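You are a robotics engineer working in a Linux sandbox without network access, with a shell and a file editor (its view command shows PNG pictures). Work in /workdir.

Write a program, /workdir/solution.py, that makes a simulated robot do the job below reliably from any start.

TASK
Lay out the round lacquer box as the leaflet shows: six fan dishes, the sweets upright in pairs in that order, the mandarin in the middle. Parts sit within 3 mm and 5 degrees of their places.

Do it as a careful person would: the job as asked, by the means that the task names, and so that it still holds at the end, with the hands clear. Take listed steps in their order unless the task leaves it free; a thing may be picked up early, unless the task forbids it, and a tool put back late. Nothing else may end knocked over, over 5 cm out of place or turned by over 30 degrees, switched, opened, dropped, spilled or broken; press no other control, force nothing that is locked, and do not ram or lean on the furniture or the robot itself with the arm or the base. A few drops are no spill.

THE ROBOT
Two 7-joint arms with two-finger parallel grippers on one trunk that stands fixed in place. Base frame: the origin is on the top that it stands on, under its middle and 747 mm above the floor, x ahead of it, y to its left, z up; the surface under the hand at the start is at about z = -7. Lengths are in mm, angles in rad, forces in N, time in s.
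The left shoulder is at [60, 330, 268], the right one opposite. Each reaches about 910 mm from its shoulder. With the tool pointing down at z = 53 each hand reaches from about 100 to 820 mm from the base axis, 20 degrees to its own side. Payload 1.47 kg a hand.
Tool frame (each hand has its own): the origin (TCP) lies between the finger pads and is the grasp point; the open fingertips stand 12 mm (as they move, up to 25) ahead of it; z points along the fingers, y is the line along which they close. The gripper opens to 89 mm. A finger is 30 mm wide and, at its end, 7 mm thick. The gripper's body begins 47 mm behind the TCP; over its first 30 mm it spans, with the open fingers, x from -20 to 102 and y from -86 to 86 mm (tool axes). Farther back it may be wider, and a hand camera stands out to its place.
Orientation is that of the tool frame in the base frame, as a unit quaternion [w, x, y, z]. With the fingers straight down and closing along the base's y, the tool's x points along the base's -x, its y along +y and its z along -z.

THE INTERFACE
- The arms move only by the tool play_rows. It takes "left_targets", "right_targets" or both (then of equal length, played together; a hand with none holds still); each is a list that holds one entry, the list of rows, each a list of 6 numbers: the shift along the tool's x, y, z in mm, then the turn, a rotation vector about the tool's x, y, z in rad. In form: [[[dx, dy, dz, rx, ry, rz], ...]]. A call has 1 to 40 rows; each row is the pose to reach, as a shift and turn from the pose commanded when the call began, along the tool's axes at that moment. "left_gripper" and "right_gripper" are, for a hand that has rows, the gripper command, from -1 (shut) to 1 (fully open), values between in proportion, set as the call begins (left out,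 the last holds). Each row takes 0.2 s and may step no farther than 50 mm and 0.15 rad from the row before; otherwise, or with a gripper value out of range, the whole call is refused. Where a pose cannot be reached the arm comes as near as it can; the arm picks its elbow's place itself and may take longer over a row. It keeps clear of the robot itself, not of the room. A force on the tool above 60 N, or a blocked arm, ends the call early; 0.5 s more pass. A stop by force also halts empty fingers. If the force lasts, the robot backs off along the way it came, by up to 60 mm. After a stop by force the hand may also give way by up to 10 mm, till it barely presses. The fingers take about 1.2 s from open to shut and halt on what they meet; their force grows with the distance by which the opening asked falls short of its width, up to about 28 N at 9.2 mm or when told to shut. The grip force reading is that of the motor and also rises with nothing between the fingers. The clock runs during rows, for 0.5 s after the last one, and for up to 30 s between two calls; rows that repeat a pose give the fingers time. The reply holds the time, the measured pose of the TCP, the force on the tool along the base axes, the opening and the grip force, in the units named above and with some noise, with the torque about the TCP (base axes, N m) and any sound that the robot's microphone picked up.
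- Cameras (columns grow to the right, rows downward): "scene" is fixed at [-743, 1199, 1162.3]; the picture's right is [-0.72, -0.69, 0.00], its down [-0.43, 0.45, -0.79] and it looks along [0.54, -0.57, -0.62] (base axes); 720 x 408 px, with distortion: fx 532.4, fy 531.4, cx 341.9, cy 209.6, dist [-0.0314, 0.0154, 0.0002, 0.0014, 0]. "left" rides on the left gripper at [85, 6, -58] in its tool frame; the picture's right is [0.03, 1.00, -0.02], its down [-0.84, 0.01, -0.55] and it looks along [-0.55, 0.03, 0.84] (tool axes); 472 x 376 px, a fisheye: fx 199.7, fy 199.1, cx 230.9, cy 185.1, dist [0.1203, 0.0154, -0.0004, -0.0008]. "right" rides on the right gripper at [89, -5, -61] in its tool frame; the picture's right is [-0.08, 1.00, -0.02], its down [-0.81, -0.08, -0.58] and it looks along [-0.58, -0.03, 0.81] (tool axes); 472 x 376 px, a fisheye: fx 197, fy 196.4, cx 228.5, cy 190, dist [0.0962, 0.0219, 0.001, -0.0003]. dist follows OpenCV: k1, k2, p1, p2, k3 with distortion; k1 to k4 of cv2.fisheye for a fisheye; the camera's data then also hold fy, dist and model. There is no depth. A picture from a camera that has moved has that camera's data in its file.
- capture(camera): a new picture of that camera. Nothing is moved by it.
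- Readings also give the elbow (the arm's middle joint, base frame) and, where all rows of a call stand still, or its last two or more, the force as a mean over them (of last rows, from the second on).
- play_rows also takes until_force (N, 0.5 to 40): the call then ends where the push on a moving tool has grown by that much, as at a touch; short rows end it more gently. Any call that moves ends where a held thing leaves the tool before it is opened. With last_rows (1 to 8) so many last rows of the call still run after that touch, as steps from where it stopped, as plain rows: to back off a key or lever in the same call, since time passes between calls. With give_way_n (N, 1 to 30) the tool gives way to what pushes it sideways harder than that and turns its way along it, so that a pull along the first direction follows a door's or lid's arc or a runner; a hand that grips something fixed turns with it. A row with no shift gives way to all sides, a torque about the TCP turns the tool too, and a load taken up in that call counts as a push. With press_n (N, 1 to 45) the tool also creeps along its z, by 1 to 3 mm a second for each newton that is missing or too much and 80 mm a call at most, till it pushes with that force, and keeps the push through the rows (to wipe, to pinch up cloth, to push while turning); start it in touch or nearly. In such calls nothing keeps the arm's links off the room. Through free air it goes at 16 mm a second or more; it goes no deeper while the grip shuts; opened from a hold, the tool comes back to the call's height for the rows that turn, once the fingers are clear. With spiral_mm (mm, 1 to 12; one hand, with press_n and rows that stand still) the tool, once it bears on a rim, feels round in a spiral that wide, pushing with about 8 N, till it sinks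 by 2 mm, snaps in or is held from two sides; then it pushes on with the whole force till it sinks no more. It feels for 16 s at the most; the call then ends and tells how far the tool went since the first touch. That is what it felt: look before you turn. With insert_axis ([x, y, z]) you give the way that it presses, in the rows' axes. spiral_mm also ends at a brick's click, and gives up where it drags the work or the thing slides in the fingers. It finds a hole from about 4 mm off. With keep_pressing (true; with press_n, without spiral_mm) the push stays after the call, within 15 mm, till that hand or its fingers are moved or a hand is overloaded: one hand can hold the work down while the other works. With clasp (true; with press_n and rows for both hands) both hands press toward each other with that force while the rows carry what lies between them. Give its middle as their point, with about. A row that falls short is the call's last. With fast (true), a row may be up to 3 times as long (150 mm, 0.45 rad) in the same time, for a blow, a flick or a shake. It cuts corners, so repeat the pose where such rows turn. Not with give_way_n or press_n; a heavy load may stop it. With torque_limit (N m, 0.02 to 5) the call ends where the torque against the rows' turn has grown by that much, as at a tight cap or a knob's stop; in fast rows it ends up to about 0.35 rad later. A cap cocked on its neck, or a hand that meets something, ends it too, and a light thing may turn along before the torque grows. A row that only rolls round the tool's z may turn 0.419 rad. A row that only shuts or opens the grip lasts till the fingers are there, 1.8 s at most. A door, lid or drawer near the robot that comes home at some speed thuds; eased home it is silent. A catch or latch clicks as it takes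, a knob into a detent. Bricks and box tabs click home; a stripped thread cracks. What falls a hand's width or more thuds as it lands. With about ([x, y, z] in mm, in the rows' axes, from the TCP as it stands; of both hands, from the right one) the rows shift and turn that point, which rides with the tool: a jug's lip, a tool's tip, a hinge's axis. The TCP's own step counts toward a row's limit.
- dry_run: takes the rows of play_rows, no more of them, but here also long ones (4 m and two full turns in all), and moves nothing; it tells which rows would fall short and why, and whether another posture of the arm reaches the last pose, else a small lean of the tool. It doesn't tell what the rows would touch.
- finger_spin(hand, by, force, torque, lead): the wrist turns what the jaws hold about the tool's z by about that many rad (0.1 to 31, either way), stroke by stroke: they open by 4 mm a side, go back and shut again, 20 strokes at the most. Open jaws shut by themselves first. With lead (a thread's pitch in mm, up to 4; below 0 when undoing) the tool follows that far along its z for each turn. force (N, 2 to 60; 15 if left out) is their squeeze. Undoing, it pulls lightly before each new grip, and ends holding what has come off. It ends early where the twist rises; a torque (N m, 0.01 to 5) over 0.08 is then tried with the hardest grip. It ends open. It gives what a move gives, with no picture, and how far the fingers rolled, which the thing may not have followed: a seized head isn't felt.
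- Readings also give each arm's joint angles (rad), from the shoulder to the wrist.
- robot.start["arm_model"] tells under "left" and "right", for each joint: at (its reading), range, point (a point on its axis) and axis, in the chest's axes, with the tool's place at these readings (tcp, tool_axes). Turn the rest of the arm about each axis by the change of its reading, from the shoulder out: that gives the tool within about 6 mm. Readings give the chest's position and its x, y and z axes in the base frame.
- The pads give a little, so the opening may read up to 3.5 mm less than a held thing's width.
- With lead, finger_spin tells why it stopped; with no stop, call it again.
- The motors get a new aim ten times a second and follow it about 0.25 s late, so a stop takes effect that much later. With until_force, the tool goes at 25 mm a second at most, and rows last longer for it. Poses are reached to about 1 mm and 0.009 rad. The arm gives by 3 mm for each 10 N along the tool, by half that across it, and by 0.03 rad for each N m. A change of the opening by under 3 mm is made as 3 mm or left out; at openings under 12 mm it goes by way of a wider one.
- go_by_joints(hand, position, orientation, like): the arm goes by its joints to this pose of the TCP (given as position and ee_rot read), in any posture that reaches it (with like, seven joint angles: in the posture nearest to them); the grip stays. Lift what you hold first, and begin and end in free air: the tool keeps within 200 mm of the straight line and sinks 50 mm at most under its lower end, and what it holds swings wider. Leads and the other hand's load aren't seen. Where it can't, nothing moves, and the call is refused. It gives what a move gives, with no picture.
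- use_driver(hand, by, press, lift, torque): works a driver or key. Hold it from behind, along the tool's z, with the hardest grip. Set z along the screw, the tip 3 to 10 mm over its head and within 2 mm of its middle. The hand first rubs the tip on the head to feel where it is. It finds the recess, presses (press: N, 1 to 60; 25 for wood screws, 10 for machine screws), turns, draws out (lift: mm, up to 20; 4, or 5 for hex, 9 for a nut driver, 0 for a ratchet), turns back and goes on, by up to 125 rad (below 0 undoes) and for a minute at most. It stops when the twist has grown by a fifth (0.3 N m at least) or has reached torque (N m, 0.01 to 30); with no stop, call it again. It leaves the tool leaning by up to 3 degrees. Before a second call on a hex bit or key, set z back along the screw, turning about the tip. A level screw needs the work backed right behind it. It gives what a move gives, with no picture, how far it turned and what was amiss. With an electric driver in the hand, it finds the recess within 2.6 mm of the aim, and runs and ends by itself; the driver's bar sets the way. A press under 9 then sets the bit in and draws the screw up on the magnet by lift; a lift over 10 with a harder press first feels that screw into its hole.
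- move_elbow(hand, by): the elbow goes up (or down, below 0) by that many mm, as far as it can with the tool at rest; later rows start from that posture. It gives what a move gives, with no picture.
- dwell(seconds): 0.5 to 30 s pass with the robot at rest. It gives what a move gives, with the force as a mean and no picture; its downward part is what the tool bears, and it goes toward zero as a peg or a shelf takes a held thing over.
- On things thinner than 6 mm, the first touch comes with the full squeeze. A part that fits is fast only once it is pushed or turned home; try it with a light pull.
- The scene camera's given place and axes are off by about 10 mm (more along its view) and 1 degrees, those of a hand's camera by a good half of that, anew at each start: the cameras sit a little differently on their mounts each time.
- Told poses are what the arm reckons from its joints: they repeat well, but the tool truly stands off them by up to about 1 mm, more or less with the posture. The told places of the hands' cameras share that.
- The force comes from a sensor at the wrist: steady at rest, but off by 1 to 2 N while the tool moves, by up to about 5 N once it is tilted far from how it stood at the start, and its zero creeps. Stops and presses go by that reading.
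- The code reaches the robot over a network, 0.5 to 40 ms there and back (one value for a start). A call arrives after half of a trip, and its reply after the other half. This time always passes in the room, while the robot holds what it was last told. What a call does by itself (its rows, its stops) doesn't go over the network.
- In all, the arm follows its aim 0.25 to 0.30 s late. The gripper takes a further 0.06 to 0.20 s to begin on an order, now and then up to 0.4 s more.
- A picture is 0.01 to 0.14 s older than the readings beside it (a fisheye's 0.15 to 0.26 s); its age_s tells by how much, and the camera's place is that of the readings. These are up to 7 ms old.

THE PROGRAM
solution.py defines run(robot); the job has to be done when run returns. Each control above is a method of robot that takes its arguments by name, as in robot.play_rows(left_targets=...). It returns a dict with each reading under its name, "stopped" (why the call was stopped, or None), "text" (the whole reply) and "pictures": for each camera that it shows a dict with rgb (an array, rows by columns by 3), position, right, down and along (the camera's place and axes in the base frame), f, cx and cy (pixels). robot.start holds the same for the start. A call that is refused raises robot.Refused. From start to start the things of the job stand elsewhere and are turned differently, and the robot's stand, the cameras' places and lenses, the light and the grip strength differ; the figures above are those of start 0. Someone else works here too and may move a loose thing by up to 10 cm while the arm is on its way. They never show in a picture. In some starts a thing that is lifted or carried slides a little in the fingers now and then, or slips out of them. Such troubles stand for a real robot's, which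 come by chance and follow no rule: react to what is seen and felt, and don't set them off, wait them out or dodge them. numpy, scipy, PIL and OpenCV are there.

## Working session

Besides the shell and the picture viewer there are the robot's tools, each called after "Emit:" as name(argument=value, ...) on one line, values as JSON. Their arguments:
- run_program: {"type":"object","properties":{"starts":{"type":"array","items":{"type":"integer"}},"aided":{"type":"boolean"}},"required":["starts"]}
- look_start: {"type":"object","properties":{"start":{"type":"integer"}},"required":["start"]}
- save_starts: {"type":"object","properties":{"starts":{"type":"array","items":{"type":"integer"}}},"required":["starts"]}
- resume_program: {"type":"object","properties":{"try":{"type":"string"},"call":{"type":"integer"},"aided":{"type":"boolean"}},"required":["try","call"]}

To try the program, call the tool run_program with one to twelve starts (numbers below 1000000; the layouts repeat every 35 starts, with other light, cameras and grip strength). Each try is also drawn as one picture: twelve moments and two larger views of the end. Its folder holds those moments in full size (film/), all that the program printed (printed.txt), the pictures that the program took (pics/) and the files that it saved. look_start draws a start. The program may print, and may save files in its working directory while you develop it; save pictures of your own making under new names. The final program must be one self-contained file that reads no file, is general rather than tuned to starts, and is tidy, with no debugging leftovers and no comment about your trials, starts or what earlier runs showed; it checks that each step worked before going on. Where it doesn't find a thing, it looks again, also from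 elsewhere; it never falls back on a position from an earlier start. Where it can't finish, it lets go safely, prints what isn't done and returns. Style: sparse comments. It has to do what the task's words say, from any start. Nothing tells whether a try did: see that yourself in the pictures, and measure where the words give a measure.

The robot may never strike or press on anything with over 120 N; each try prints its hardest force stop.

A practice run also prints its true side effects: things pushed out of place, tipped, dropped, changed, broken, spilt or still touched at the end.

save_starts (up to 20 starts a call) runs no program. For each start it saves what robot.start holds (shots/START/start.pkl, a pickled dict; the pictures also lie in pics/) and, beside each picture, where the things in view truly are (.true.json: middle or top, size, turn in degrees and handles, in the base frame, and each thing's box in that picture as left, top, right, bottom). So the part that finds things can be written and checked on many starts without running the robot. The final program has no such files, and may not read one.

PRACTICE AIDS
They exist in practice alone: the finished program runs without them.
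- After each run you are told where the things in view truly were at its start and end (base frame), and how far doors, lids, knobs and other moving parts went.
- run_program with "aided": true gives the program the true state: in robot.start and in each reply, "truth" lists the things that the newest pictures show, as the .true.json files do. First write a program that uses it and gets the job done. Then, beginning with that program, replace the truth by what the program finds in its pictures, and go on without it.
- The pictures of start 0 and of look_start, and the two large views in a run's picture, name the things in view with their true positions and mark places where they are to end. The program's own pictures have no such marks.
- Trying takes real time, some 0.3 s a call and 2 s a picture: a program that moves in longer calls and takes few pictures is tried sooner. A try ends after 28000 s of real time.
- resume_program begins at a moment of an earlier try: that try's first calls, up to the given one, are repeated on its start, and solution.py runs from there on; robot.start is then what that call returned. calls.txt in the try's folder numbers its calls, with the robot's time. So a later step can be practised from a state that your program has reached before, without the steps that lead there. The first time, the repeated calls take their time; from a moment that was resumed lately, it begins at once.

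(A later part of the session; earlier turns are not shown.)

```bash
cd /workdir && ./mk && cat src/a_shapes.py src/b_view.py src/c_fit.py
```

```text
2338 solution.py
"""Lay out the lacquer box: six fan dishes, the sweets in pairs, the mandarin in the middle.

Lengths are in mm. Heights count from the table top, which each hand finds by touch.
A pose is (x, y, z, roll, tilt): roll is the tool's yaw against the line from the arm's base,
tilt leans the tool about the line on which the fingers close, camera side up.
"""
import re
from contextlib import suppress
from dataclasses import dataclass, field, replace
from functools import cached_property
from itertools import product

import cv2
import numpy as np
from scipy import ndimage, optimize
from scipy.spatial.transform import Rotation

# Sizes for a box of radius 120; they are all scaled by the box as measured.
BOX_RADIUS, BOX_FLOOR, BOX_HEIGHT, DIVIDER_HEIGHT = 120.0, 8.0, 19.0, 16.0
RING_BEAD, RIM_BEAD, BEAD_HEIGHT = 47.7, 117.8, 19.7
DISH_INNER, DISH_OUTER, DISH_SIDE, DISH_WALL = 52.8, 111.5, 2.6, 3.8
DISH_MIDDLE, DISH_HEIGHT, DISH_FLOOR = 82.15, 22.3, 4.0
TRAY_FLOOR, TRAY_HEIGHT = 4.2, 13.0

# A finger is a flat plate with a rib on its back that begins a little above the tip.
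PLATE_HALF, PLATE_THICK, RIB_HALF, RIB_THICK, RIB_START = 15.0, 7.2, 7.5, 13.8, 8.2

# From the leaflet: one pair to a dish, anticlockwise from the dish on the right.
SWEETS = ("sesame ball", "green tea ball", "cocoa cookie", "rose coconut ball", "almond cookie", "taro swirl puff")
PAIR_RADIUS, PAIR_ANGLE = 85.3, np.radians(13)
PLACES = {"dish": [(cell,) for cell in range(6)],
          **{kind: [(cell, -1), (cell, 1)] for cell, kind in enumerate(SWEETS)},
          "mandarin": [()]}

# Against white: log(red / green), log(blue / green), log(green), and how far each may stray.
COLOURS = {
    "sesame ball": ((0.20, -0.72, -0.25), (0.08, 0.22, 0.35)),
    "green tea ball": ((-0.25, -0.58, -0.27), (0.08, 0.22, 0.35)),
    "cocoa cookie": ((0.55, -0.68, -1.25), (0.11, 0.35, 0.40)),
    "rose coconut ball": ((0.41, 0.16, -0.39), (0.10, 0.11, 0.35)),
    "almond cookie": ((0.05, -0.15, -0.03), (0.04, 0.06, 0.30)),
    "taro swirl puff": ((0.27, 0.56, -0.71), (0.09, 0.13, 0.35)),
    "mandarin": ((0.50, -1.10, -0.15), (0.13, 0.35, 0.40)),
}
LEAST_BLUE = -1.1

# The brightness of a cookie's cracked top varies by more percent than this, that of its underside by less.
ROUGHNESS = {"cocoa cookie": 3.4, "almond cookie": 1.4}

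SIXTH = np.pi / 3
UP = np.array([0.0, 0.0, 1.0])


class Trouble(Exception):
    """A step did not work out."""


def unit(angle):
    angle = np.asarray(angle, float)
    return np.stack([np.cos(angle), np.sin(angle), np.zeros_like(angle)], -1)


def turned(points, angle):
    x, y, z = np.moveaxis(np.asarray(points, float), -1, 0)
    c, s = np.cos(angle), np.sin(angle)
    return np.stack(np.broadcast_arrays(c * x - s * y, s * x + c * y, z), -1)


def bearing(offset):
    return np.arctan2(offset[..., 1], offset[..., 0])


def span(offset):
    return np.hypot(offset[..., 0], offset[..., 1])


def wrapped(angle, period=2 * np.pi):
    return (angle + period / 2) % period - period / 2


def excess(value):
    return np.maximum(value, 0)


def normalised(vectors):
    return vectors / (np.linalg.norm(vectors, axis=-1, keepdims=True) + 1e-12)


def lattice(*axes):
    return np.stack(np.meshgrid(*axes, indexing="ij"), -1).astype(float)


def leaning(up):
    """The shortest turn that takes the vertical to `up`."""
    return cv2.Rodrigues(np.arctan2(span(up), up[2]) * unit(bearing(up) + np.pi / 2))[0]


CIRCLE = unit(np.linspace(0, 2 * np.pi, 72, endpoint=False))


@dataclass(frozen=True)
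class Round:
    """Looks like a cylinder about the height `waist`, its edges rounded by `fillet`.

    It is `width` wide to fingers that reach down to `grip_height`.
    """
    radius: float
    height: float
    waist: float
    fillet: float
    width: float
    grip_height: float
    squeeze: float

    def reach(self, along):
        """How far it extends from its middle, in a direction with this component along its axis."""
        core, across = self.height - self.waist - self.fillet, np.sqrt(excess(1 - along ** 2))
        touch = np.maximum(along, (core - self.waist) / self.fillet)
        return ((self.radius - self.fillet) * across + core * np.abs(along)
                + self.fillet * (touch * along + np.sqrt(excess(1 - touch ** 2)) * across))


BALL = Round(16.0, 27.3, 11.3, 16.0, 30.0, 10.5, 1.6)
COOKIE = Round(15.3, 16.4, 8.2, 2.5, 32.0, 8.6, 1.6)
MANDARIN = Round(26.5, 47.0, 23.5, 23.5, 53.0, 17.0, 4.0)
BALL_AT_RIM = 25.2


def dish_distance(points):
    """Signed level distance from a dish's outer faces, for unscaled points in its own frame."""
    x, y = points[..., 0] + DISH_MIDDLE, np.abs(points[..., 1])
    radius = np.hypot(x, y)
    side = y * np.cos(SIXTH / 2) - x * np.sin(SIXTH / 2) + DISH_SIDE
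    return np.maximum(np.maximum(radius - DISH_OUTER, DISH_INNER - radius), side)


def dish_rim():
    """Points along the middle of the top of a dish's walls, with their outward normals."""
    half = DISH_WALL / 2
    points, normals = [], []
    for radius, sign, count in ((DISH_OUTER - half, 1, 31), (DISH_INNER + half, -1, 14)):
        end = SIXTH / 2 - (DISH_SIDE + half + 3) / radius
        out = unit(np.linspace(-end, end, count))
        points.append(radius * out)
        normals.append(sign * out)
    for sign in (1, -1):
        out = unit(sign * (SIXTH / 2 + np.pi / 2))
        along = np.linspace(DISH_INNER + 5, DISH_OUTER - 5, 19)[:, None]
        points.append(along * unit(sign * SIXTH / 2) - (DISH_SIDE + half) * out)
        normals.append(np.tile(out, (19, 1)))
    return np.concatenate(points) + [-DISH_MIDDLE, 0, DISH_HEIGHT], np.concatenate(normals)


RIM_POINTS, RIM_NORMALS = dish_rim()


@dataclass(eq=False)
class Thing:
    """A part of the set. `at` is the middle of its foot; a dish's `yaw` points at its long wall.

    One that has fallen may also be tipped about its `middle`, so that its axis is `up`.
    """
    kind: str
    at: np.ndarray
    scale: float
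    yaw: float = 0.0
    place: tuple = None
    belief: float = 1.0
    corrections: int = 0
    up: np.ndarray = field(default_factory=UP.copy)

    @property
    def extent(self):
        return 65.0 if self.kind == "dish" else self.shape.radius * self.scale

    @property
    def shape(self):
        return MANDARIN if self.kind == "mandarin" else COOKIE if "cookie" in self.kind else BALL

    @property
    def middle(self):
        return self.at + self.scale * (DISH_HEIGHT if self.kind == "dish" else self.shape.waist) * UP

    @property
    def tipped(self):
        return self.up[2] < 1

    @property
    def lowest(self):
        return self.at[2] if self.kind == "dish" else self.middle[2] - self.scale * self.shape.reach(-self.up[2])

    def tip(self, points):
        """Where points of the upright part are as it lies."""
        return self.middle + (points - self.middle) @ leaning(self.up).T

    def distance(self, points):
        if self.tipped:
            points = self.middle + (points - self.middle) @ leaning(self.up)
        local = turned(points - self.at, -self.yaw) / self.scale
        z = local[..., 2]
        if self.kind == "dish":
            level = dish_distance(local)
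            cavity = np.minimum(-level - DISH_WALL, z - DISH_FLOOR)
            gap = np.maximum(np.maximum(level, z - DISH_HEIGHT), cavity)
        else:
            shape = self.shape
            gap = np.hypot(excess(span(local) - shape.radius + shape.fillet),
                           excess(z - shape.height + shape.fillet)) - shape.fillet
        return self.scale * np.maximum(gap, -z)


@dataclass(eq=False)
class Box:
    """`at` is the middle of its foot; `yaw` points at the place of the first dish."""
    at: np.ndarray
    yaw: float
    scale: float
    extent = 130.0

    def place(self, key):
        """The part that belongs at a place: (cell,) is a dish, (cell, side) a sweet, () the mandarin."""
        if not key:
            return Thing("mandarin", self.at + self.scale * BOX_FLOOR * UP, self.scale, 0.0, key)
        yaw = self.yaw + key[0] * SIXTH
        if len(key) == 1:
            at = DISH_MIDDLE * unit(yaw) + BOX_FLOOR * UP
            return Thing("dish", self.at + self.scale * at, self.scale, yaw, key)
        yaw += key[1] * PAIR_ANGLE
        at = PAIR_RADIUS * unit(yaw) + (BOX_FLOOR + DISH_FLOOR) * UP
        return Thing(SWEETS[key[0]], self.at + self.scale * at, self.scale, yaw, key)

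    def distance(self, points):
        local = (points - self.at) / self.scale
        walls = np.minimum(np.abs(span(local) - RING_BEAD), np.abs(span(local) - RIM_BEAD + 1)) - 3.3
        return self.scale * np.maximum(walls, local[..., 2] - BOX_HEIGHT)


@dataclass(eq=False)
class Tray:
    at: np.ndarray
    yaw: float
    scale: float
    half_size: np.ndarray
    extent = 200.0

    def level_gap(self, points):
        return (np.abs(turned(points - self.at, -self.yaw)[..., :2]) - self.half_size).max(-1)

    def distance(self, points):
        return np.maximum(np.abs(self.level_gap(points) + 3.5) - 3.5, points[..., 2] - TRAY_HEIGHT * self.scale)


def nearest_gap(bodies, points, cap=30.0):
    gap = np.full(points.shape[:-1], cap)
    for body in bodies:
        near = span(points - body.at) < cap + body.extent
        gap[near] = np.minimum(gap[near], body.distance(points[near]))
    return gap


def stand_gap(points, side=0):
    """Distance from the arms' columns and foot plates, the mast, and the shoulder of the arm not on `side`."""
    x, y, z = np.moveaxis(points, -1, 0)
    column = np.hypot(x - 60, np.abs(y) - 330) - 62 - (y * side < 0) * np.clip(z - 130, 0, 48)
    plate = np.maximum(np.maximum(np.abs(x - 55) - 87, np.abs(np.abs(y) - 330) - 65), z - 10)
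    return np.minimum(np.minimum(column, plate), np.hypot(x, y) - 52)


def tip_ahead(opening):
    """How far the fingertips stand ahead of the TCP; the fingers swing on 55 mm links."""
    return np.sqrt(55.0 ** 2 - (opening / 2 - 8.95) ** 2) - 30.0


def gripper_parts(opening):
    """The gripper as convex clouds of points in the tool frame: both fingers, their links, the body."""
    tip, half = tip_ahead(opening), opening / 2
    ends, faces = [-PLATE_HALF, PLATE_HALF], [half, half + PLATE_THICK]
    finger = [lattice(np.linspace(*ends, 17), faces, [tip]),
              lattice(ends, np.linspace(*faces, 4), tip - np.array([0, 2, 4, 6, 8, 11, 15, 20, 28, 40])),
              lattice(np.linspace(-RIB_HALF, RIB_HALF, 5), half + np.linspace(9, RIB_THICK, 3), [tip - RIB_START]),
              lattice([-RIB_HALF, 0, RIB_HALF], [half + RIB_THICK], tip - np.array([14, 20, 30, 40]))]
    link = [lattice([-17, 17], [half - 2, half + 22], [tip - 40]), lattice([-17, 17], [15, 62], [-65, -80])]
    body = [lattice([-20, 22], np.linspace(-55, 55, 7), [-47, -77])]
    finger, link, body = (np.concatenate([grid.reshape(-1, 3) for grid in part]) for part in (finger, link, body))
    return [finger, finger * [1, -1, 1], link, link * [1, -1, 1], body]


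def hand_bulk(opening):
    """Points on all of the hand but its fingers, with the camera and the wrist."""
    knuckles = lattice([-20, 20], np.array([-1, 1]) * (62 + 0.27 * opening), [-47, -77])
    camera = lattice([45, 68, 102], [-25, 0, 25], [-47, -75])
    wrist = 52 * CIRCLE[::6] + np.array([-95, -150, -210, -270])[:, None, None] * UP
    return np.concatenate([part.reshape(-1, 3) for part in gripper_parts(opening)[2:] + [knuckles, camera, wrist]])


def camera_place(picture):
    u, _, v = np.linalg.svd(np.array([picture["right"], picture["down"], picture["along"]], float).T)
    return np.array(picture["position"], float), u @ v


def chroma_of(rgb):
    """log(red / green), log(blue / green) and log(green) at each pixel."""
    level = np.log(cv2.GaussianBlur(rgb, (0, 0), 0.8) + 10)
    return np.dstack([level[..., 0] - level[..., 1], level[..., 2] - level[..., 1], level[..., 1]])


class View:
    """A picture from a hand's fisheye camera, with the camera's place corrected for its mount."""

    def __init__(self, picture, hand):
        self.hand, self.opening = hand, hand.opening
        self.rgb = picture["rgb"].astype(np.float32)
        self.focal = np.array([picture["f"], picture["fy"]])
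        self.centre = np.array([picture["cx"], picture["cy"]])
        self.lens = np.r_[np.asarray(picture["dist"], float)[::-1], 1]
        self.told = camera_place(picture)
        self.correct(hand.mount_error)

    def correct(self, error):
        position, axes = self.told[0] - self.hand.table * UP, self.told[1]
        self.tool_axes = axes @ self.hand.mount[1].T
        self.tool = position - self.tool_axes @ self.hand.mount[0]
        self.position = position + axes @ error[:3]
        self.axes = axes @ Rotation.from_rotvec(error[3:]).as_matrix()
        self.__dict__.pop("unhidden", None)

    def pixels(self, points):
        local = (points - self.position) @ self.axes
        across = span(local) + 1e-9
        angle = np.minimum(np.arctan2(across, local[..., 2]), 1.7)
        stretch = angle * np.polyval(self.lens, angle ** 2) / across
        return local[..., :2] * stretch[..., None] * self.focal + self.centre

    def sample(self, image, points):
        pixels = self.pixels(points).astype(np.float32)
        flat = np.resize(pixels, (pixels.size // 2048 + 1, 1024, 2))
        values = cv2.remap(image, flat, None, cv2.INTER_LINEAR).reshape(-1, *image.shape[2:])
        return values[:pixels.size // 2].reshape(pixels.shape[:-1] + image.shape[2:])

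    def sees(self, points, past=()):
        """Whether points are in the picture, hidden neither by the gripper nor by the bodies `past`."""
        between_fingers = (np.abs((points - self.tool) @ self.tool_axes) < [60, self.opening / 2 - 0.5, 60]).all(-1)
        seen = (self.sample(self.unhidden, points) > 0.99) | between_fingers & (self.opening > 15)
        if past:
            sight = points[:, None] + np.arange(3.0, 90, 3)[:, None] * normalised(self.position - points)[:, None]
            seen &= nearest_gap(past, sight, cap=2.0).min(1) > 0.8
        return seen

    def steepness(self, points):
        """Cosine of the angle between the vertical and the line of sight."""
        return normalised(self.position - points)[..., 2]

    def worth(self, at):
        """How good the view is of a small thing at this place."""
        return self.sees(at + 20 * CIRCLE[::6]).mean() * (self.steepness(at) / np.linalg.norm(self.position - at) * 300) ** 2

    @cached_property
    def unhidden(self):
        hidden = np.ones(self.rgb.shape[:2], np.uint8)
        cv2.circle(hidden, np.round(self.centre).astype(int), 228, 0, -1)
        for part in gripper_parts(self.opening):
            pixels = self.pixels(self.tool + part @ self.tool_axes.T)
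            cv2.fillConvexPoly(hidden, cv2.convexHull(np.round(pixels).astype(np.int32)), 1)
        return 1 - cv2.dilate(hidden, np.ones((5, 5), np.uint8), borderValue=1).astype(np.float32)

    @cached_property
    def chroma(self):
        return chroma_of(self.rgb)

    @cached_property
    def plain_chroma(self):
        """The chroma without light specks, such as seeds and sprinkles."""
        return chroma_of(cv2.morphologyEx(self.rgb, cv2.MORPH_OPEN, cv2.getStructuringElement(cv2.MORPH_ELLIPSE, (5, 5))))

    def colour(self, points):
        """The chroma at points, against that of the table's wood, which takes out the camera's cast."""
        return self.sample(self.chroma, points) - np.r_[self.hand.wood, 0].astype(np.float32)


def best_views(views, at, count=2):
    return sorted(views, key=lambda view: -view.worth(at))[:count]


STEP = 0.25
GOLD, BROWN, CREAM = np.array([[0.0, 1.0, -0.6], [-0.3, 1.0, -1.0], [0.8, 0.7, -0.9]])
DIVIDER_RADII = np.linspace(58, 106, 10)


def profiles(view, image, points, normals, length):
    """The image along each normal."""
    steps = np.arange(-round(length / STEP), round(length / STEP) + 1) * STEP
    line = points[:, None] + steps[:, None] * normals[:, None]
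    return ndimage.gaussian_filter1d(view.sample(image, line), 1.5, axis=1)


def peaks(response):
    index = response[:, 1:-1].argmax(1) + 1
    before, top, after = (response[np.arange(len(response)), index + k] for k in (-1, 0, 1))
    shift = np.clip((before - after) / (2 * np.minimum(before + after - 2 * top, -1e-6)), -1, 1)
    return (index + shift - response.shape[1] // 2) * STEP, np.where(top >= np.maximum(before, after), top, 0)


def line_tracer(tints, flank=3.0):
    """Finds where a thin line crosses each normal that is stronger in its tint than both its sides."""
    def trace(view, points, normals, reach):
        colours = profiles(view, view.rgb, points, normals, reach + flank)
        level, k = (colours * np.reshape(tints, (-1, 1, 3))).sum(2), round(flank / STEP)
        left, middle, right = level[:, :-2 * k], level[:, k:-k], level[:, 2 * k:]
        shift, strength = peaks(middle - (left + right) / 4 - np.maximum(left, right) / 2)
        return shift, True, strength > 3
    return trace


def trace_edge(view, points, normals, reach, flank=2.5):
    """Finds where round a closed outline a thing's own colour has given way to that of its background."""
    colours = profiles(view, view.plain_chroma, points, normals, reach + flank)
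    seen = view.sees(points + np.linspace(-1, 1, 5)[:, None, None] * (reach + flank) * normals).all(0)
    k, weights = round(flank / STEP), seen[:, None, None] + 1e-6
    colours, weights = (ndimage.gaussian_filter1d(a, 2, axis=0, mode="wrap") for a in (colours * weights, weights))
    colours = colours / weights * [1, 1, 0.2]
    colours -= colours[:, -k:].mean(1, keepdims=True)
    change = colours[:, :k].mean(1, keepdims=True)
    own = (colours * change).sum(2) / ((change ** 2).sum(2) + 1e-9)
    return np.clip((own - 0.35) / 0.3, -0.5, 0.5).sum(1) * STEP, seen, np.linalg.norm(change[:, 0], axis=1) > 0.03


def fit_outline(views, outline, trace, start, spread, reaches, past=()):
    """Fit `outline(values, view)` to what `trace` finds across it, in ever narrower bands.

    Returns the values and the share of the points in view that agree with them.
    """
    values, spread = np.array(start, float), np.array(spread, float)
    for reach in reaches:
        marks, in_view = [], 0
        for view in views:
            points, normals, tangents = outline(values, view)
            shift, seen, found = trace(view, points, normals, reach)
            seen = seen & view.sees(points, past)
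            planes = normalised(np.cross(points + shift[:, None] * normals - view.position, tangents))
            marks.append((seen & found, planes[seen & found] @ view.axes))
            in_view += seen.sum()

        def misses(trial):
            parts = []
            for view, (used, planes) in zip(views, marks):
                rays = normalised(outline(trial, view)[0][used] - view.position) @ view.axes
                parts.append(view.focal[0] * (rays * planes).sum(1))
            return np.concatenate(parts + [0.5 * (trial - start) / spread])

        result = optimize.least_squares(misses, values, loss="cauchy", f_scale=0.25 * reach, x_scale=spread,
                                        ftol=1e-5, max_nfev=25)
        values = result.x
    pixel = np.mean([np.linalg.norm(outline(values, view)[0].mean(0) - view.position) / view.focal[0] for view in views])
    agree = np.abs(result.fun[:-len(values)]) < max(1.0, 0.8 / pixel)
    return values, agree.sum() / max(in_view, len(points) / 4)


def box_lines(box, dishes=()):
    """The beads, dividers and dish rims of the box, unscaled in its own frame: points, normals, tints."""
    lines = [(radius * CIRCLE + BEAD_HEIGHT * UP, CIRCLE, GOLD) for radius in (RING_BEAD, RIM_BEAD)]
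    filled = [dish.place[0] for dish in dishes]
    for cell in range(6):
        if cell not in filled and (cell + 1) % 6 not in filled:
            out = np.tile(unit((cell + 0.5) * SIXTH), (len(DIVIDER_RADII), 1))
            lines.append((DIVIDER_RADII[:, None] * out + (BOX_FLOOR + DIVIDER_HEIGHT) / 2 * UP, np.cross(UP, out), BROWN))
    for dish in dishes:
        at, yaw = turned(dish.at - box.at, -box.yaw) / box.scale, dish.yaw - box.yaw
        lines.append((at + turned(RIM_POINTS[::2], yaw), turned(RIM_NORMALS[::2], yaw), CREAM))
    return [np.concatenate([np.broadcast_to(line[k], line[0].shape) for line in lines]) for k in range(3)]


def posed_lines(points, normals, at, yaw, scale):
    normals = turned(normals, yaw)
    return at + scale * turned(points, yaw), normals, np.cross(UP, normals)


def fit_mount(views, error, box, height_spread, reaches):
    """Fit the error of the camera's mount together with the empty box, seen with the wrist rolled."""
    points, normals, tints = box_lines(box)

    def outline(values, view):
        view.correct(values[:6])
        return posed_lines(points, normals, values[6:9], *values[9:])

    start = np.r_[error, box.at, box.yaw, box.scale]
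    spread = np.r_[[6.0] * 3, [0.01] * 3, 10, 10, height_spread, 0.1, 0.05]
    values, share = fit_outline(views, outline, line_tracer(tints), start, spread, reaches)
    for view in views:
        view.correct(values[:6])
    return values[:6], Box(values[6:9], *values[9:]), share


def fit_box(views, box, lines, past=(), reaches=(3, 2)):
    points, normals, tints = lines

    def outline(values, view):
        return posed_lines(points, normals, values[:3], values[3], box.scale)

    values, share = fit_outline(views, outline, line_tracer(tints), np.r_[box.at, box.yaw], [3, 3, 0.3, 0.02], reaches, past)
    return Box(values[:3], values[3], box.scale), share


def seek_box(views, box, lines, turns, past=()):
    """Fits from a rough place and from several turns, as one wall is easily taken for the next."""
    at = fit_box(views, box, lines, past, (10, 6, 4))[0].at
    return [fit_box(views, Box(at, box.yaw + turn, box.scale), lines, past, (4, 3, 2)) for turn in np.radians(turns)]


def best_fit(fits):
    return max(fits, key=lambda fit: fit[1])


def fit_dish(views, dish, past=(), reaches=(6, 3.5, 2.5), fallen=False):
    """The dish as fitted to the bright top of its walls. A fallen one may lie at any height and slant."""
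    def posed(values):
        if fallen:
            return replace(dish, at=values[[0, 1, 3]], yaw=values[2], up=normalised(np.r_[values[4:], 1]))
        return replace(dish, at=np.r_[values[:2], dish.at[2]], yaw=values[2])

    def outline(values, view):
        trial = posed(values)
        points, normals, tangents = posed_lines(RIM_POINTS, RIM_NORMALS, trial.at, trial.yaw, dish.scale)
        return trial.tip(points), normals, tangents

    start, spread = np.array([[*dish.at[:2], dish.yaw, dish.at[2], *dish.up[:2]], [8, 8, 0.15, 8, 0.2, 0.2]])[:, :6 if fallen else 3]
    values, share = fit_outline(views, outline, line_tracer(CREAM), start, spread, reaches, past)
    return posed(values), share


def silhouette(thing, view):
    """The outline of a round thing as a view sees it, relative to the thing's foot."""
    shape = thing.shape
    towards = view.position - thing.at - thing.scale * shape.waist * UP
    lean = thing.scale * shape.radius / np.linalg.norm(towards)
    across = normalised(np.cross(towards, view.axes[:, 1]))
    ring = CIRCLE[:, :2] @ [across, normalised(np.cross(towards, across))]
    normals = np.sqrt(1 - lean ** 2) * ring + lean * normalised(towards)
    points = shape.fillet * normals + (shape.radius - shape.fillet) * normalised(normals * [1, 1, 0])
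    points[:, 2] += shape.waist + (shape.height - shape.waist - shape.fillet) * np.sign(normals[:, 2])
    return thing.scale * points, normals, np.cross(towards, normals)


def fit_round(views, thing, past=(), reaches=(5, 3, 2.5), spread=(8, 8, 0.02)):
    shapes = {view: silhouette(thing, view) for view in views}

    def outline(values, view):
        points, normals, tangents = shapes[view]
        return values[:3] + points + values[3] * normals, normals, tangents

    values, share = fit_outline(views, outline, trace_edge, np.r_[thing.at, 0], np.r_[spread, 0.3], reaches, past)
    return replace(thing, at=values[:3]), share


def all_axes(step):
    return np.array([np.sin(lean) * unit(turn) + np.cos(lean) * UP for lean in np.linspace(0.01, np.pi, round(np.pi / step) + 1)
                     for turn in np.linspace(0, 2 * np.pi, 1 + round(2 * np.pi * np.sin(lean) / step), endpoint=False)])


def fit_fallen(views, thing, past, axes):
    """A round thing at any height, with that one of the axes which suits its outlines best."""
    scale, middle, shape = thing.scale, thing.middle, thing.shape
    rings, edges, seen, found = [], [], [], []
    for view in views:
        ring = CIRCLE @ leaning(normalised(view.position - middle)).T
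        shift, in_view, distinct = trace_edge(view, middle + scale * (shape.radius - 2.5) * ring, ring, 6.5)
        edge = (scale * (shape.radius - 2.5) + shift[:, None]) * ring
        for marks, mark in zip((rings, edges, seen, found), (ring, edge, in_view & view.sees(middle + edge, past), distinct)):
            marks.append(mark[::2])
    rings, used = np.array(rings), np.array(seen) & found
    beyond = edges @ np.swapaxes(rings, 1, 2) - scale * shape.reach(np.moveaxis(rings @ axes.T, 2, 0))[:, :, None]
    slopes, firmness = np.pad(rings, ((0, 0), (0, 0), (0, 1)), constant_values=1), np.diag([0.1, 0.1, 0.1, 20])
    changes = np.zeros((len(axes), 4, 1))
    for width in (3, 1.5, 0.8, 0.8):
        gaps = beyond - np.swapaxes(slopes @ changes[:, None], 2, 3)
        misses, slope = gaps.max(3)[:, used, None], slopes[np.arange(len(views))[:, None], gaps.argmax(3)][:, used]
        agree = 1 / (1 + (misses / width) ** 2)
        weighted = np.swapaxes(slope * agree ** 2, 1, 2)
        changes += np.linalg.solve(weighted @ slope + firmness, weighted @ misses - firmness @ changes)
    shares = agree.sum((1, 2)) / max(np.sum(seen), 60)
    return replace(thing, at=thing.at + changes[shares.argmax(), :3, 0], up=axes[shares.argmax()]), shares.max()


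def roughness(view, cookie, face):
    """How much the brightness varies over one face of a cookie, in percent."""
    grid = lattice(np.arange(-12, 12.1, 0.5), np.arange(-12, 12.1, 0.5), [COOKIE.waist])[:, :, 0]
    level = np.log(view.sample(view.rgb, cookie.middle + cookie.scale * grid @ leaning(face).T).sum(2) + 10)
    disc = span(grid) < 11
    fine, coarse = (blur(level * disc, sigma)[disc] / blur(disc, sigma)[disc] for sigma in (1.4, 6))
    return 100 * np.std(fine - coarse)


def bare_side(views, ball, axes):
    """The axis for which a ball's flat underside is the least speckled, and its share of the usual specks."""
    disc = np.concatenate([radius * CIRCLE[::step] for radius, step in ((2.5, 12), (5.5, 6), (8.5, 4))]) - BALL.waist * UP
    discs = ball.middle + ball.scale * np.array([disc @ leaning(axis).T for axis in axes])
    total = weight = 0.03
    for view in views:
        specks = (view.sample(view.chroma - view.plain_chroma, discs) @ [0, 1, 2]).mean(1) + 1e-6
        facing = excess(-axes @ normalised(view.position - ball.middle) - 0.3)
        total, weight = total + facing * specks / np.percentile(specks[facing > 0], 75), weight + facing
    return axes[np.argmin(total / weight)], np.min(total / weight)


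def lie_of_ball(views, ball, past, rise):
    """A tipped ball stands higher than an upright one, and if it is tipped far it shows its bare underside."""
    axes = all_axes(0.18)
    axis, specks = bare_side(views, ball, axes)
    if (rise if rise < 9 else 1.3) < 6 * specks - 1.3:
        axes = UP[None]
    elif specks < 0.42 and axis[2] < 0.2:
        axes = axes[axes @ axis > 0.95]
    else:
        axes = axes[np.abs(axes[:, 2]) < 0.7]
    return fit_fallen(views, ball, past, axes)[0]


def lie_of_cookie(views, cookie, past, floor):
    """A cookie lies flat on the floor if that suits its outlines; its top is the rougher face."""
    flat, share = fit_round(views, replace(cookie, at=np.r_[cookie.at[:2], floor], up=UP), past)
    cookie = flat if share > 0.65 else cookie

    def rough(face):
        facing = [normalised(view.position - cookie.middle) @ face for view in views]
        return roughness(views[np.argmax(facing)], cookie, face) if max(facing) > 0.35 else ROUGHNESS[cookie.kind]

    return replace(cookie, up=max(cookie.up, -cookie.up, key=rough))


def lie_of_round(views, guesses, past):
    thing, share = best_fit(fit_fallen(views, guess, past, all_axes(0.6)) for guess in guesses)
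    for _ in range(2):
        thing, share = fit_fallen(views, thing, past, UP[None] if thing.shape is MANDARIN else all_axes(0.22))
    return thing, share


def lie_of_dish(views, guesses):
    dish, share = best_fit(fit_dish(views, guess, reaches=(9, 6, 4, 2.5), fallen=True) for guess in guesses)
    return replace(dish, up=UP) if span(dish.up) < 0.05 else dish, share
```

```bash
cd /workdir && cat src/d_find.py src/e_hand.py
```

```text
CELL = 4.0
TABLE_LOW, TABLE_HIGH = np.array([-100.0, -1100.0]), np.array([800.0, 900.0])


def level_grid(height, low=TABLE_LOW, high=TABLE_HIGH, step=CELL):
    return lattice(np.arange(low[0], high[0], step), np.arange(low[1], high[1], step), [height])[:, :, 0]


def on_map(table_map, points):
    cells = np.moveaxis((points[..., :2] - TABLE_LOW) / CELL, -1, 0)
    return ndimage.map_coordinates(table_map, cells.reshape(2, -1), order=1).reshape(cells.shape[1:])


def blur(image, sigma):
    return cv2.GaussianBlur(image.astype(np.float32), (0, 0), sigma)


def patch(reach):
    steps = np.arange(-reach, reach + 1)
    return lattice(steps, steps, [0])[:, :, 0]


def mean_over(image, weights):
    return cv2.filter2D(image.astype(np.float32), -1, (weights / weights.sum()).astype(np.float32))


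def summits(score, apart, least):
    """The cells at which a score peaks, best first."""
    tops = cv2.dilate(score, (span(patch(apart)) <= apart).astype(np.uint8))
    return sorted(map(tuple, np.argwhere((score == tops) & (score > least))), key=lambda cell: -score[cell])


def find_box(views, scale=1.0):
    """Where the table shows a red rim with a red middle, or None."""
    grid = level_grid(0.7 * BOX_HEIGHT)
    red = weight = 0
    for view in views:
        trust = view.sees(grid) * view.steepness(grid) ** 6
        red, weight = red + trust * (view.sample(view.chroma, grid)[..., 0] > 0.7), weight + trust
    red, radius = red / (weight + 0.003), span(patch(40)) * CELL / scale
    score = mean_over(red, radius < 42) + mean_over(red, abs(radius - 113) < 5) - 2 * mean_over(red, abs(radius - 135) < 9)
    cells = summits(score, 30, 0.6)
    return grid[cells[0]] * [1, 1, 0] if cells else None


def box_spots(views, box, lines):
    """The places near its old one at which the lines of the box stand out most."""
    grid, votes = level_grid(0, box.at - 130, box.at + 130, 2.5), 0
    points, across, _ = posed_lines(*lines[:2], 0, box.yaw, box.scale)
    for view, (point, normal, tint) in product(views, list(zip(points, across, lines[2]))[::2]):
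        left, middle, right = (view.sample(view.rgb, grid + point + k * normal) @ tint for k in (-4, 0, 4))
        votes = votes + np.clip(middle - np.maximum(left, right), 0, 15)
    return [grid[cell] for cell in summits(blur(votes, 0.7), 6, 0)[:3]]


def wood_chroma(views, box):
    around = box.at + np.array([140, 160, 180, 200])[:, None, None] * box.scale * CIRCLE
    seen = np.concatenate([view.sample(view.chroma, around)[view.sees(around)] for view in views])[:, :2]
    stray = span(seen - np.median(seen, 0))
    return np.median(seen[stray <= np.median(stray)], 0)


def unlike_wood(difference):
    """Wood in the shade is darker and more yellow, which counts for little."""
    paler, pinker, lighter = np.moveaxis(turned(difference, -2.05), -1, 0)
    return np.hypot(np.maximum(paler, -paler / 3), pinker) + 0.2 * excess(lighter - 0.1) + excess(-0.6 - lighter)


def against_wood(view, grid):
    """The picture laid flat: its colour less that of the wood nearby, and how far to trust it."""
    trust = view.sees(grid) * excess(view.steepness(grid)) ** 6
    colour = view.colour(grid)
    coarse = blur(colour, 1)[::2, ::2]
    wood = coarse * [0, 0, 1]
    for _ in range(10):
        bare = ndimage.binary_erosion((trust[::2, ::2] > 0.002) & (unlike_wood(coarse - wood) < 0.065))[..., None]
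        wood = blur(coarse * bare, 10) / (blur(bare, 10)[..., None] + [0.002, 0.002, 1e-5])
        wood = (blur(coarse * bare, 3) + 0.03 * wood) / (blur(bare, 3)[..., None] + 0.03)
    return colour - cv2.resize(wood, colour.shape[1::-1]), trust


def wood_seen(views, grid):
    """Where each view shows wood, and where they do on the whole."""
    differences, trusts = zip(*(against_wood(view, grid) for view in views))
    woods = unlike_wood(np.array(differences)) < 0.11
    return woods, ((woods * trusts).sum(0) + 6e-5) / (sum(trusts) + 1e-4)


def largest_patch(mask):
    patches, _ = ndimage.label(ndimage.binary_opening(mask, span(patch(2)) <= 2))
    return patches == np.bincount(patches[patches > 0], minlength=2).argmax()


def find_tray(views, box):
    """The largest patch near the box that has wood along four square sides, or None."""
    grid = level_grid(TRAY_HEIGHT * box.scale)
    wood = wood_seen(views, grid)[1]
    wood[(span(grid - box.at) < BOX_RADIUS * box.scale + 4) | (stand_gap(grid * [1, 1, 0]) < 6)] = 0.6
    depth = CELL * ndimage.distance_transform_edt(~largest_patch(wood > 0.5))
    steps, best = np.arange(40.0, 230), (1.6, None)
    for cell in summits(blur(depth, 5) * (depth < 135) * (span(grid - box.at) < 550), 25, 55):
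        for yaw in np.radians(np.arange(-45, 45, 0.75)):
            lines = turned(lattice(steps, np.arange(-72, 73, 6), [0])[:, :, 0], yaw + np.pi / 2 * np.arange(4)[:, None, None])
            shares = on_map(wood, grid[cell] + lines).mean(2)
            edges = shares[:, 6:] - np.maximum.accumulate(shares, 1)[:, :-6]
            if edges.max(1).sum() > best[0] and edges.max(1).min() > 0.15:
                ahead, behind = steps[edges.argmax(1) + 3].reshape(2, 2)
                at = grid[cell] * [1, 1, 0] + turned(np.r_[ahead - behind, 0] / 2, yaw)
                best = edges.max(1).sum(), Tray(at, yaw, box.scale, (ahead + behind) / 2)
    return best[1]


def height_limit(ground):
    """How high things can be that hide the table: wide ones are boards that lean back, the others are small."""
    row = np.arange(len(ground))[:, None]
    front, back = np.maximum.accumulate(ground * row), np.logical_or.accumulate(ground[::-1])[::-1]
    hidden = ~ground & (front > 0)
    board = ndimage.binary_dilation(ndimage.binary_opening(hidden, np.ones((1, 50))), iterations=12, mask=hidden)
    radius = CELL * ndimage.maximum_filter(ndimage.distance_transform_edt(hidden & back), 13)
    return np.where(board, 12 + 1.9 * CELL * (row - front), np.clip(4.5 * radius - 10, 0, 115) * hidden)


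class Room:
    """Distances from whatever else stands about. Space is free where a view sees table or set through it."""
    STEP, TOP = 8.0, 296.0

    def __init__(self, views, covered):
        table = level_grid(0)
        (woods, wood), covered = wood_seen(views, table), covered(table, 12)
        ground = largest_patch((wood > 0.5) | covered)
        grid = level_grid(0, step=self.STEP)[:, :, None] + np.arange(0, self.TOP, self.STEP)[:, None] * UP
        taken = grid[..., 2] < on_map(height_limit(ground), grid)
        for view, wood in zip(views, woods):
            bare = (wood & ground | covered) & view.sees(table)
            behind = view.position + (grid - view.position) * view.position[2] / (view.position[2] - grid[..., 2:])
            taken &= on_map(bare.astype(np.float32), behind) < 0.8
        self.field = self.STEP * (ndimage.distance_transform_edt(~taken) - ndimage.distance_transform_edt(taken))

    def gap(self, points):
        cells = (points - np.r_[TABLE_LOW, 0]).reshape(-1, 3).T / self.STEP
        gap = ndimage.map_coordinates(self.field, cells, order=1, mode="nearest").reshape(points.shape[:-1])
        return np.maximum(gap, points[..., 2] - self.TOP)


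def find_dishes(views, scale, covered, wanted):
    """Fan-shaped white patches with wood or known things all round them, where `wanted` holds; best first."""
    grid = level_grid(0.6 * DISH_HEIGHT * scale)
    colours, trusts = map(np.array, zip(*(against_wood(view, grid) for view in views)))
    whites = np.clip((colours[..., 1] - colours[..., 0]) / 0.16, 0, 1) * (colours[..., 0] < 0.1)
    maps = np.array([np.where(colours[..., 2] > -0.45, whites, 0.2), np.clip(unlike_wood(colours) / 0.1 - 0.3, 0, 1)])
    white, other = ((maps * trusts ** 1.5).sum(1) + 1e-4) / ((trusts ** 1.5).sum(0) + 3e-4) * ~covered(grid)
    yaws, scores = np.radians(np.arange(0, 360, 6)), []
    for yaw in yaws:
        distance = dish_distance(turned(patch(24) * CELL / scale, -yaw))
        scores.append(mean_over(white, np.clip(-distance - 1, 0, 4)) - mean_over(other, np.clip(distance, 0, 4) * excess(26 - distance)))
    scores, dishes = np.dstack(scores), []
    for cell in summits(scores.max(2) * wanted(grid), 12, 0.4)[:8]:
        near = tuple(slice(max(index - 5, 0), index + 6) for index in cell)
        by_yaw, fits = scores[near].max((0, 1)), []
        for k in np.flatnonzero((by_yaw == ndimage.maximum_filter(by_yaw, 7, mode="wrap")) & (by_yaw > by_yaw.max() - 0.1)):
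            guess = Thing("dish", grid[near].reshape(-1, 3)[scores[near][..., k].argmax()] * [1, 1, 0], scale, yaws[k])
            dish, share = fit_dish(best_views(views, guess.at), guess, reaches=(9, 6, 4, 3))
            fits.append(replace(dish if share > 0.3 else guess, belief=by_yaw[k] + 0.3 * share))
        dishes.append(max(fits, key=lambda dish: dish.belief))
    return sorted(dishes, key=lambda dish: -dish.belief)


def rim_spots(views, scale, around, reach, known):
    """Places at which the bright lines of a rim suggest a further dish, which may lie on other things."""
    yaws, found = np.radians(np.arange(0, 360, 6)), []
    rims = [excess(3 - np.abs(dish_distance(turned(patch(34) * 2 / scale, -yaw)) + DISH_WALL / 2)) for yaw in yaws]
    for height in (0, 9, 18, 27):
        grid = level_grid(height + DISH_HEIGHT * scale, around - reach - 60, around + reach + 60, 2.0)
        lines = [cv2.morphologyEx(blur(view.sample(view.rgb, grid) @ CREAM, 0.6), cv2.MORPH_TOPHAT, np.ones((5, 5))) for view in views]
        seen = np.array([view.sees(grid) for view in views])
        lines = (np.clip(lines, 0, 12) * seen).sum(0) / np.maximum(seen.sum(0), 1)
        for dish in known:
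            eye = views[0].position
            rim = eye + (grid - eye) * (eye - dish.middle)[2] / (eye - grid)[..., 2:]
            lines = np.where(dish.distance(rim) < 3, np.minimum(lines, 3), lines)
        scores = np.dstack([mean_over(lines, rim) for rim in rims])
        found += [Thing("dish", grid[cell] - DISH_HEIGHT * scale * UP, scale, yaws[scores[cell].argmax()])
                  for cell in summits(scores.max(2) * (span(grid - around) < reach), 10, 4)[:3]]
    return found


def round_spots(views, shape, scale, low, high, wanted):
    """Places at which something of this shape's size stands out all round, best first."""
    grid = level_grid(scale * (shape.waist + 2), low, high, scale * shape.radius / 6)
    total = weight = 0
    for view in views:
        flat = blur(view.colour(grid) * [1, 1, 0.5], 1)
        sides = []
        for out in CIRCLE[::6, :2]:
            inner, outer = (np.roll(flat, np.round(k * out).astype(int), (0, 1)) for k in (3.6, 8))
            sides.append(np.linalg.norm(inner - outer, axis=-1))
        trust = ndimage.minimum_filter(view.sees(grid), 11) * view.steepness(grid) ** 6
        total, weight = total + trust * np.sort(sides, 0)[1:5].mean(0), weight + trust
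    score = blur(total / (weight + 0.01), 1) * wanted(grid).astype(np.float32)
    return [grid[cell] * [1, 1, 0] for cell in summits(score, 9, 0.035)[:40]]


def colours_of(views, thing):
    """The colour of a round thing and that of its background."""
    own, behind, weights = [], [], []
    for view in views:
        points, normals, _ = silhouette(thing, view)
        middle = thing.at + points.mean(0)
        inside = middle + np.array([0.2, 0.45, 0.65])[:, None, None] * (points - points.mean(0))
        inside, around = inside[view.sees(inside)], thing.at + points + 7 * normals
        around = view.colour(around[view.sees(around)]) if view.sees(around).sum() > 5 else None
        if len(inside) > 40 and around is not None:
            own.append(view.colour(inside).mean(0))
            behind.append(np.median(around[around[:, 2] >= np.median(around[:, 2])], 0))
            weights.append(view.worth(middle) + 1e-6)
    if not weights:
        return np.full((2, 3), 9.0)
    return np.average([own, behind], 1, weights)


def colour_misfit(views, thing, white):
    """How far, in tolerances, a thing's colour is from that of its kind; more so if another sweet's is much nearer."""
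    (own, behind), (means, strays) = colours_of(views, thing), np.swapaxes(list(COLOURS.values()), 0, 1)
    if span(behind[:2] - white) > 0.1:
        behind, strays = np.r_[white, behind[2] + 0.15], strays * [1, 1, 1 if span(behind) < 0.3 else np.inf]
    misfits = np.linalg.norm((np.maximum(own - behind, [-9, LEAST_BLUE, -9]) - means) / strays, axis=1)
    misfit = misfits[list(COLOURS).index(thing.kind)]
    return misfit + 3 * excess(misfit - misfits[:len(SWEETS)].min() - 1.7)


def contrast(views, thing):
    """The step in colour across a round thing's outline."""
    steps = [np.zeros((1, 3))]
    for view in views:
        points, normals, _ = silhouette(thing, view)
        inner, outer = thing.at + points - 2 * normals, thing.at + points + 2 * normals
        steps.append((view.colour(inner) - view.colour(outer))[view.sees(outer)])
    return np.linalg.norm(np.median(np.concatenate(steps), 0) * [1, 1, 0.4])


def find_rounds(views, kinds, scale, around, reach, floor, wanted, least=0.68):
    """For each spot that may be one of these kinds: the thing of each kind as it fits there."""
    shapes = {Thing(kind, around, scale).shape: kind for kind in kinds}
    found = []
    for spot in round_spots(views, next(iter(shapes)), scale, around[:2] - reach, around[:2] + reach, wanted):
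        fits = {shape: fit_round(best_views(views, spot), Thing(kind, spot + floor(spot) * UP, scale))
                for shape, kind in shapes.items()}
        if any(share > least and wanted(thing.at) for thing, share in fits.values()):
            fits = [fits[Thing(kind, spot, scale).shape] for kind in kinds]
            found.append([replace(thing, kind=kind, belief=share) for kind, (thing, share) in zip(kinds, fits)])
    return found


def unlikeness(views, thing, white):
    return colour_misfit(best_views(views, thing.at), thing, white) + 4 * (1 - thing.belief)


def name_rounds(views, found, white):
    """Share the kinds out among the spots, by colour and outline."""
    if not found:
        return []
    costs = np.array([[unlikeness(views, thing, white) for thing in fits] for fits in found])
    pairs = zip(*optimize.linear_sum_assignment(np.minimum(costs, 5)))
    return [found[spot][kind] for spot, kind in pairs if costs[spot, kind] < 5]




SHOULDER = np.array([60.0, 330.0, 268.0])
FULLY_OPEN = 88.7
HIGH = 330.0


def tool_axes(yaw, tilt):
    yaw, tilt = np.broadcast_arrays(yaw, tilt)
    out, c, s = unit(yaw), np.cos(tilt)[..., None], np.sin(tilt)[..., None]
    return np.stack([s * UP - c * out, np.cross(UP, out), -s * out - c * UP], -1)


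def raised(poses, by):
    return poses + np.asarray(by, float)[..., None] * [0, 0, 1, 0, 0]


def at_height(poses, height):
    return raised(poses, height - poses[..., 2])


class Hand:
    """One arm. Rows count from the pose last commanded, so that pose is tracked as `aim`."""

    def __init__(self, robot, name):
        self.robot, self.name = robot, name
        self.side = 1 if name == "left" else -1
        self.base = SHOULDER * [1, self.side, 0]
        self.table, self.wood, self.mount_error = -5.0, np.zeros(2), np.zeros(6)
        self.stalled = False
        self.read(robot.start)
        self.aim, self.aim_axes = self.position, self.axes
        position, axes = camera_place(robot.start["pictures"][name])
        self.mount = self.axes.T @ (position - self.position), self.axes.T @ axes
        self.rest = self.overhead(1.1, 400)

    def read(self, reply):
        self.position, self.force, self.joints, turn = (
            np.array(reply[f"{self.name}_{key}"], float) for key in ("position", "force", "joint angles", "ee_rot"))
        self.axes = Rotation.from_quat(np.roll(turn, -1)).as_matrix()
        self.opening, self.grip = reply[f"{self.name}_width"], reply[f"{self.name}_finger_force"]
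        self.clamps = self.grip > 8 and self.opening > 1.5
        return reply["stopped"]

    @property
    def pose(self):
        wrist = np.pi + self.side * self.joints[6]
        roll = wrist + wrapped(bearing(self.aim_axes[:, 1]) - np.pi / 2 - bearing(self.aim - self.base) - wrist)
        return np.r_[self.aim - self.table * UP, roll, np.arctan2(self.aim_axes[2, 0], -self.aim_axes[2, 2])]

    @property
    def contorted(self):
        return self.stalled or abs(self.joints[2]) > 1.4 or abs(self.joints[4]) > 1.5 or self.joints[5] < 0

    def yaw(self, poses):
        return bearing(poses[..., :3] - self.base) + poses[..., 3]

    def frame(self, poses):
        return tool_axes(self.yaw(poses), poses[..., 4])

    def carried(self, poses, points):
        """Where points of the tool frame are at each pose."""
        return poses[..., None, :3] + points @ np.swapaxes(self.frame(poses), -1, -2)

    def poses(self, places, yaws, tilt):
        rolls = (yaws - bearing(places - self.base)) % (2 * np.pi)
        return np.concatenate([places, np.stack(np.broadcast_arrays(rolls, tilt), -1)], -1)

    def to_polar(self, poses):
        offset = poses[..., :3] - self.base
        return np.concatenate([np.stack([span(offset), bearing(offset)], -1), poses[..., 2:]], -1)

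    def from_polar(self, polar):
        return np.concatenate([(self.base + polar[..., :1] * unit(polar[..., 1]))[..., :2], polar[..., 2:]], -1)

    def overhead(self, outward, radius):
        return self.from_polar(np.array([radius, self.side * outward, HIGH, np.pi, 0.25]))

    def between(self, start, end, shares):
        """Poses on the way from start to end, which bends round the arm's base."""
        start, end = self.to_polar(start)[..., None, :], self.to_polar(end)[..., None, :]
        return self.from_polar(start + np.reshape(shares, (-1, 1)) * (end - start))

    def effort(self, start, end, step=45.0):
        """How many rows the way takes at full speed."""
        start, end = self.to_polar(start), self.to_polar(end)
        out, round_, up, roll, tilt = np.moveaxis(end - start, -1, 0)
        length = np.sqrt(out ** 2 + (round_ * np.maximum(start[..., 0], end[..., 0])) ** 2 + up ** 2)
        return np.maximum(length / step, np.hypot(round_ + roll, tilt) / 0.13)

    def strain(self, poses):
        """A cost that grows as the arm folds up, stretches out, runs out of roll or straightens its wrist."""
        ahead = self.frame(poses)[..., 2]
        flange = poses[..., :3] - 247 * ahead - self.base - SHOULDER * UP
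        out, up = span(flange) - 76, flange[..., 2]
        reach = np.hypot(out, up)
        forearm = np.arctan2(up, out) - np.arccos(np.minimum((reach ** 2 + 186 ** 2) / (702 * reach), 1)) - 0.22
        ahead = turned(ahead, -bearing(flange))
        bend = ahead[..., 0] * np.sin(forearm) - ahead[..., 2] * np.cos(forearm) + np.abs(ahead[..., 1]) / 2
        overruns = ((139 - out) / 20, (146 - reach) / 5, (reach - 600) / 20, (np.abs(poses[..., 3] - np.pi) - 2.85) / 0.07, (0.22 - bend) / 0.15)
        return sum(excess(overrun) ** 2 for overrun in overruns)

    def rows(self, poses):
        """Poses as rows, with turns that run on smoothly beyond half a circle."""
        shifts = (poses[:, :3] + self.table * UP - self.aim) @ self.aim_axes
        turns = np.r_[np.zeros((1, 3)), Rotation.from_matrix(self.aim_axes.T @ self.frame(poses)).as_rotvec()]
        for before, turn in zip(turns, turns[1:]):
            turn += 2 * np.pi * normalised(turn) * round((before - turn) @ normalised(turn) / (2 * np.pi))
        return np.c_[shifts, turns[1:]]

    def targets(self, rows):
        return {f"{self.name}_targets": [rows.tolist()]}

    def out_of_reach(self, path):
        """The first pose on a path that the arm would not reach, or None."""
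        legs = [(a, b, self.effort(a, b)) for a, b in zip([self.pose] + path, path) if self.effort(a, b) > 0.01]
        stride = max(3.0, sum(effort for _, _, effort in legs) / (40 - len(legs)))
        poses = [self.between(a, b, np.linspace(0, 1, int(effort / stride) + 2)[1:]) for a, b, effort in legs]
        poses = np.concatenate(poses or [[self.pose]])
        rows = self.rows(poses)
        within_a_turn = np.logical_and.accumulate(np.linalg.norm(rows[:, 3:], axis=1) < 5.4)
        short = re.search(r"fall short: row (\d+)", self.robot.dry_run(**self.targets(rows[within_a_turn]))["text"])
        return poses[int(short[1]) - 1] if short else None

    def move(self, goal, step=45.0, **guard):
        """Ease over to a pose. Returns why the arm did not get there, or None."""
        effort = self.effort(self.pose, goal, step)
        if effort > 22:
            return self.move(self.between(self.pose, goal, 0.5)[0], step, **guard) or self.move(goal, step, **guard)
        rows = np.arange(int(effort) + 3) + 0.5
        speeds = np.minimum(2, np.minimum(rows, rows[::-1]))
        poses = self.between(self.pose, goal, np.r_[np.cumsum(speeds) / speeds.sum(), 1])
        reply = self.robot.play_rows(**self.targets(self.rows(poses)), **guard)
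        stopped = self.read(reply)
        self.aim, self.aim_axes = goal[:3] + self.table * UP, self.frame(goal)
        miss, twist = self.position - self.aim, Rotation.from_matrix(self.aim_axes.T @ self.axes).as_rotvec()
        if not stopped and np.linalg.norm(np.r_[miss, 100 * twist]) > (2.5 if "out of reach" in reply["text"] else 12):
            stopped, self.stalled = "the arm fell short", True
        trust = 1.0 if stopped else 0.4 if step <= 15 else 0.15
        self.aim, self.aim_axes = self.aim + trust * miss, self.aim_axes @ Rotation.from_rotvec(trust * twist).as_matrix()
        return stopped

    def follow(self, path, step=45.0):
        for start, goal in zip([self.pose] + path, path):
            stopped = self.effort(start, goal, 15.0) > 0.02 and self.move(goal, step)
            if stopped and "left the tool" in stopped and self.opening > 15 and self.feels_load():
                stopped = self.move(goal, step)
            if stopped:
                raise Trouble(stopped)

    def lower(self, goal, step, force=3.0):
        """Feel the way straight down to a pose. Returns how far above it the hand was stopped twice."""
        touch = np.inf
        while self.move(goal, step, until_force=force):
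            self.aim, self.aim_axes = np.r_[goal[:2], self.position[2]], self.frame(goal)
            if touch - self.position[2] < 1:
                break
            touch = self.position[2]
        return self.position[2] - self.table - goal[2]

    def wait(self, **order):
        return self.read(self.robot.play_rows(**self.targets(np.zeros((2, 6))), **order))

    def open_to(self, opening):
        self.wait(**{f"{self.name}_gripper": float(np.clip(2 * opening / FULLY_OPEN - 1, -1, 1))})

    def settle_at(self, opening):
        """Set the jaws and wait till they are at rest: they bounce on soft things."""
        self.open_to(opening)
        for _ in range(5):
            before = self.opening
            if not self.wait() and abs(self.opening - before) < 0.5:
                break

    def loads(self):
        """Several readings of the grip force, as a soft thing does not show in every one."""
        for _ in range(5):
            yield self.grip
            self.wait()

    def feels_load(self):
        return any(load >= 0.25 for load in self.loads())

    def pinch(self, opening):
        """Close on a soft thing bit by bit till it is felt, as a firm or fast grip dents it. Returns the opening asked."""
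        for tight, enough in zip(opening - 0.45 * np.arange(5), (0.25, 0.2, 0.15, 0.15, 0.15)):
            self.open_to(tight + 3.8)
            self.settle_at(tight)
            if np.mean(list(self.loads())) > enough:
                break
        return tight

    def straighten(self):
        """Bring the elbow back over the line from the shoulder to the hand."""
        pose, self.stalled = self.to_polar(self.pose), False
        like = [-self.side * pose[1], -0.4, 0.0, 2.2, 0.0, 1.2, self.side * (pose[3] - np.pi)]
        turn = np.roll(Rotation.from_matrix(self.aim_axes).as_quat(), 1)
        self.read(self.robot.go_by_joints(hand=self.name, position=self.aim.tolist(), orientation=turn.tolist(),
                                          like=np.array(like).tolist()))

    def look(self):
        return View(self.robot.capture(camera=self.name)["pictures"][self.name], self)
```

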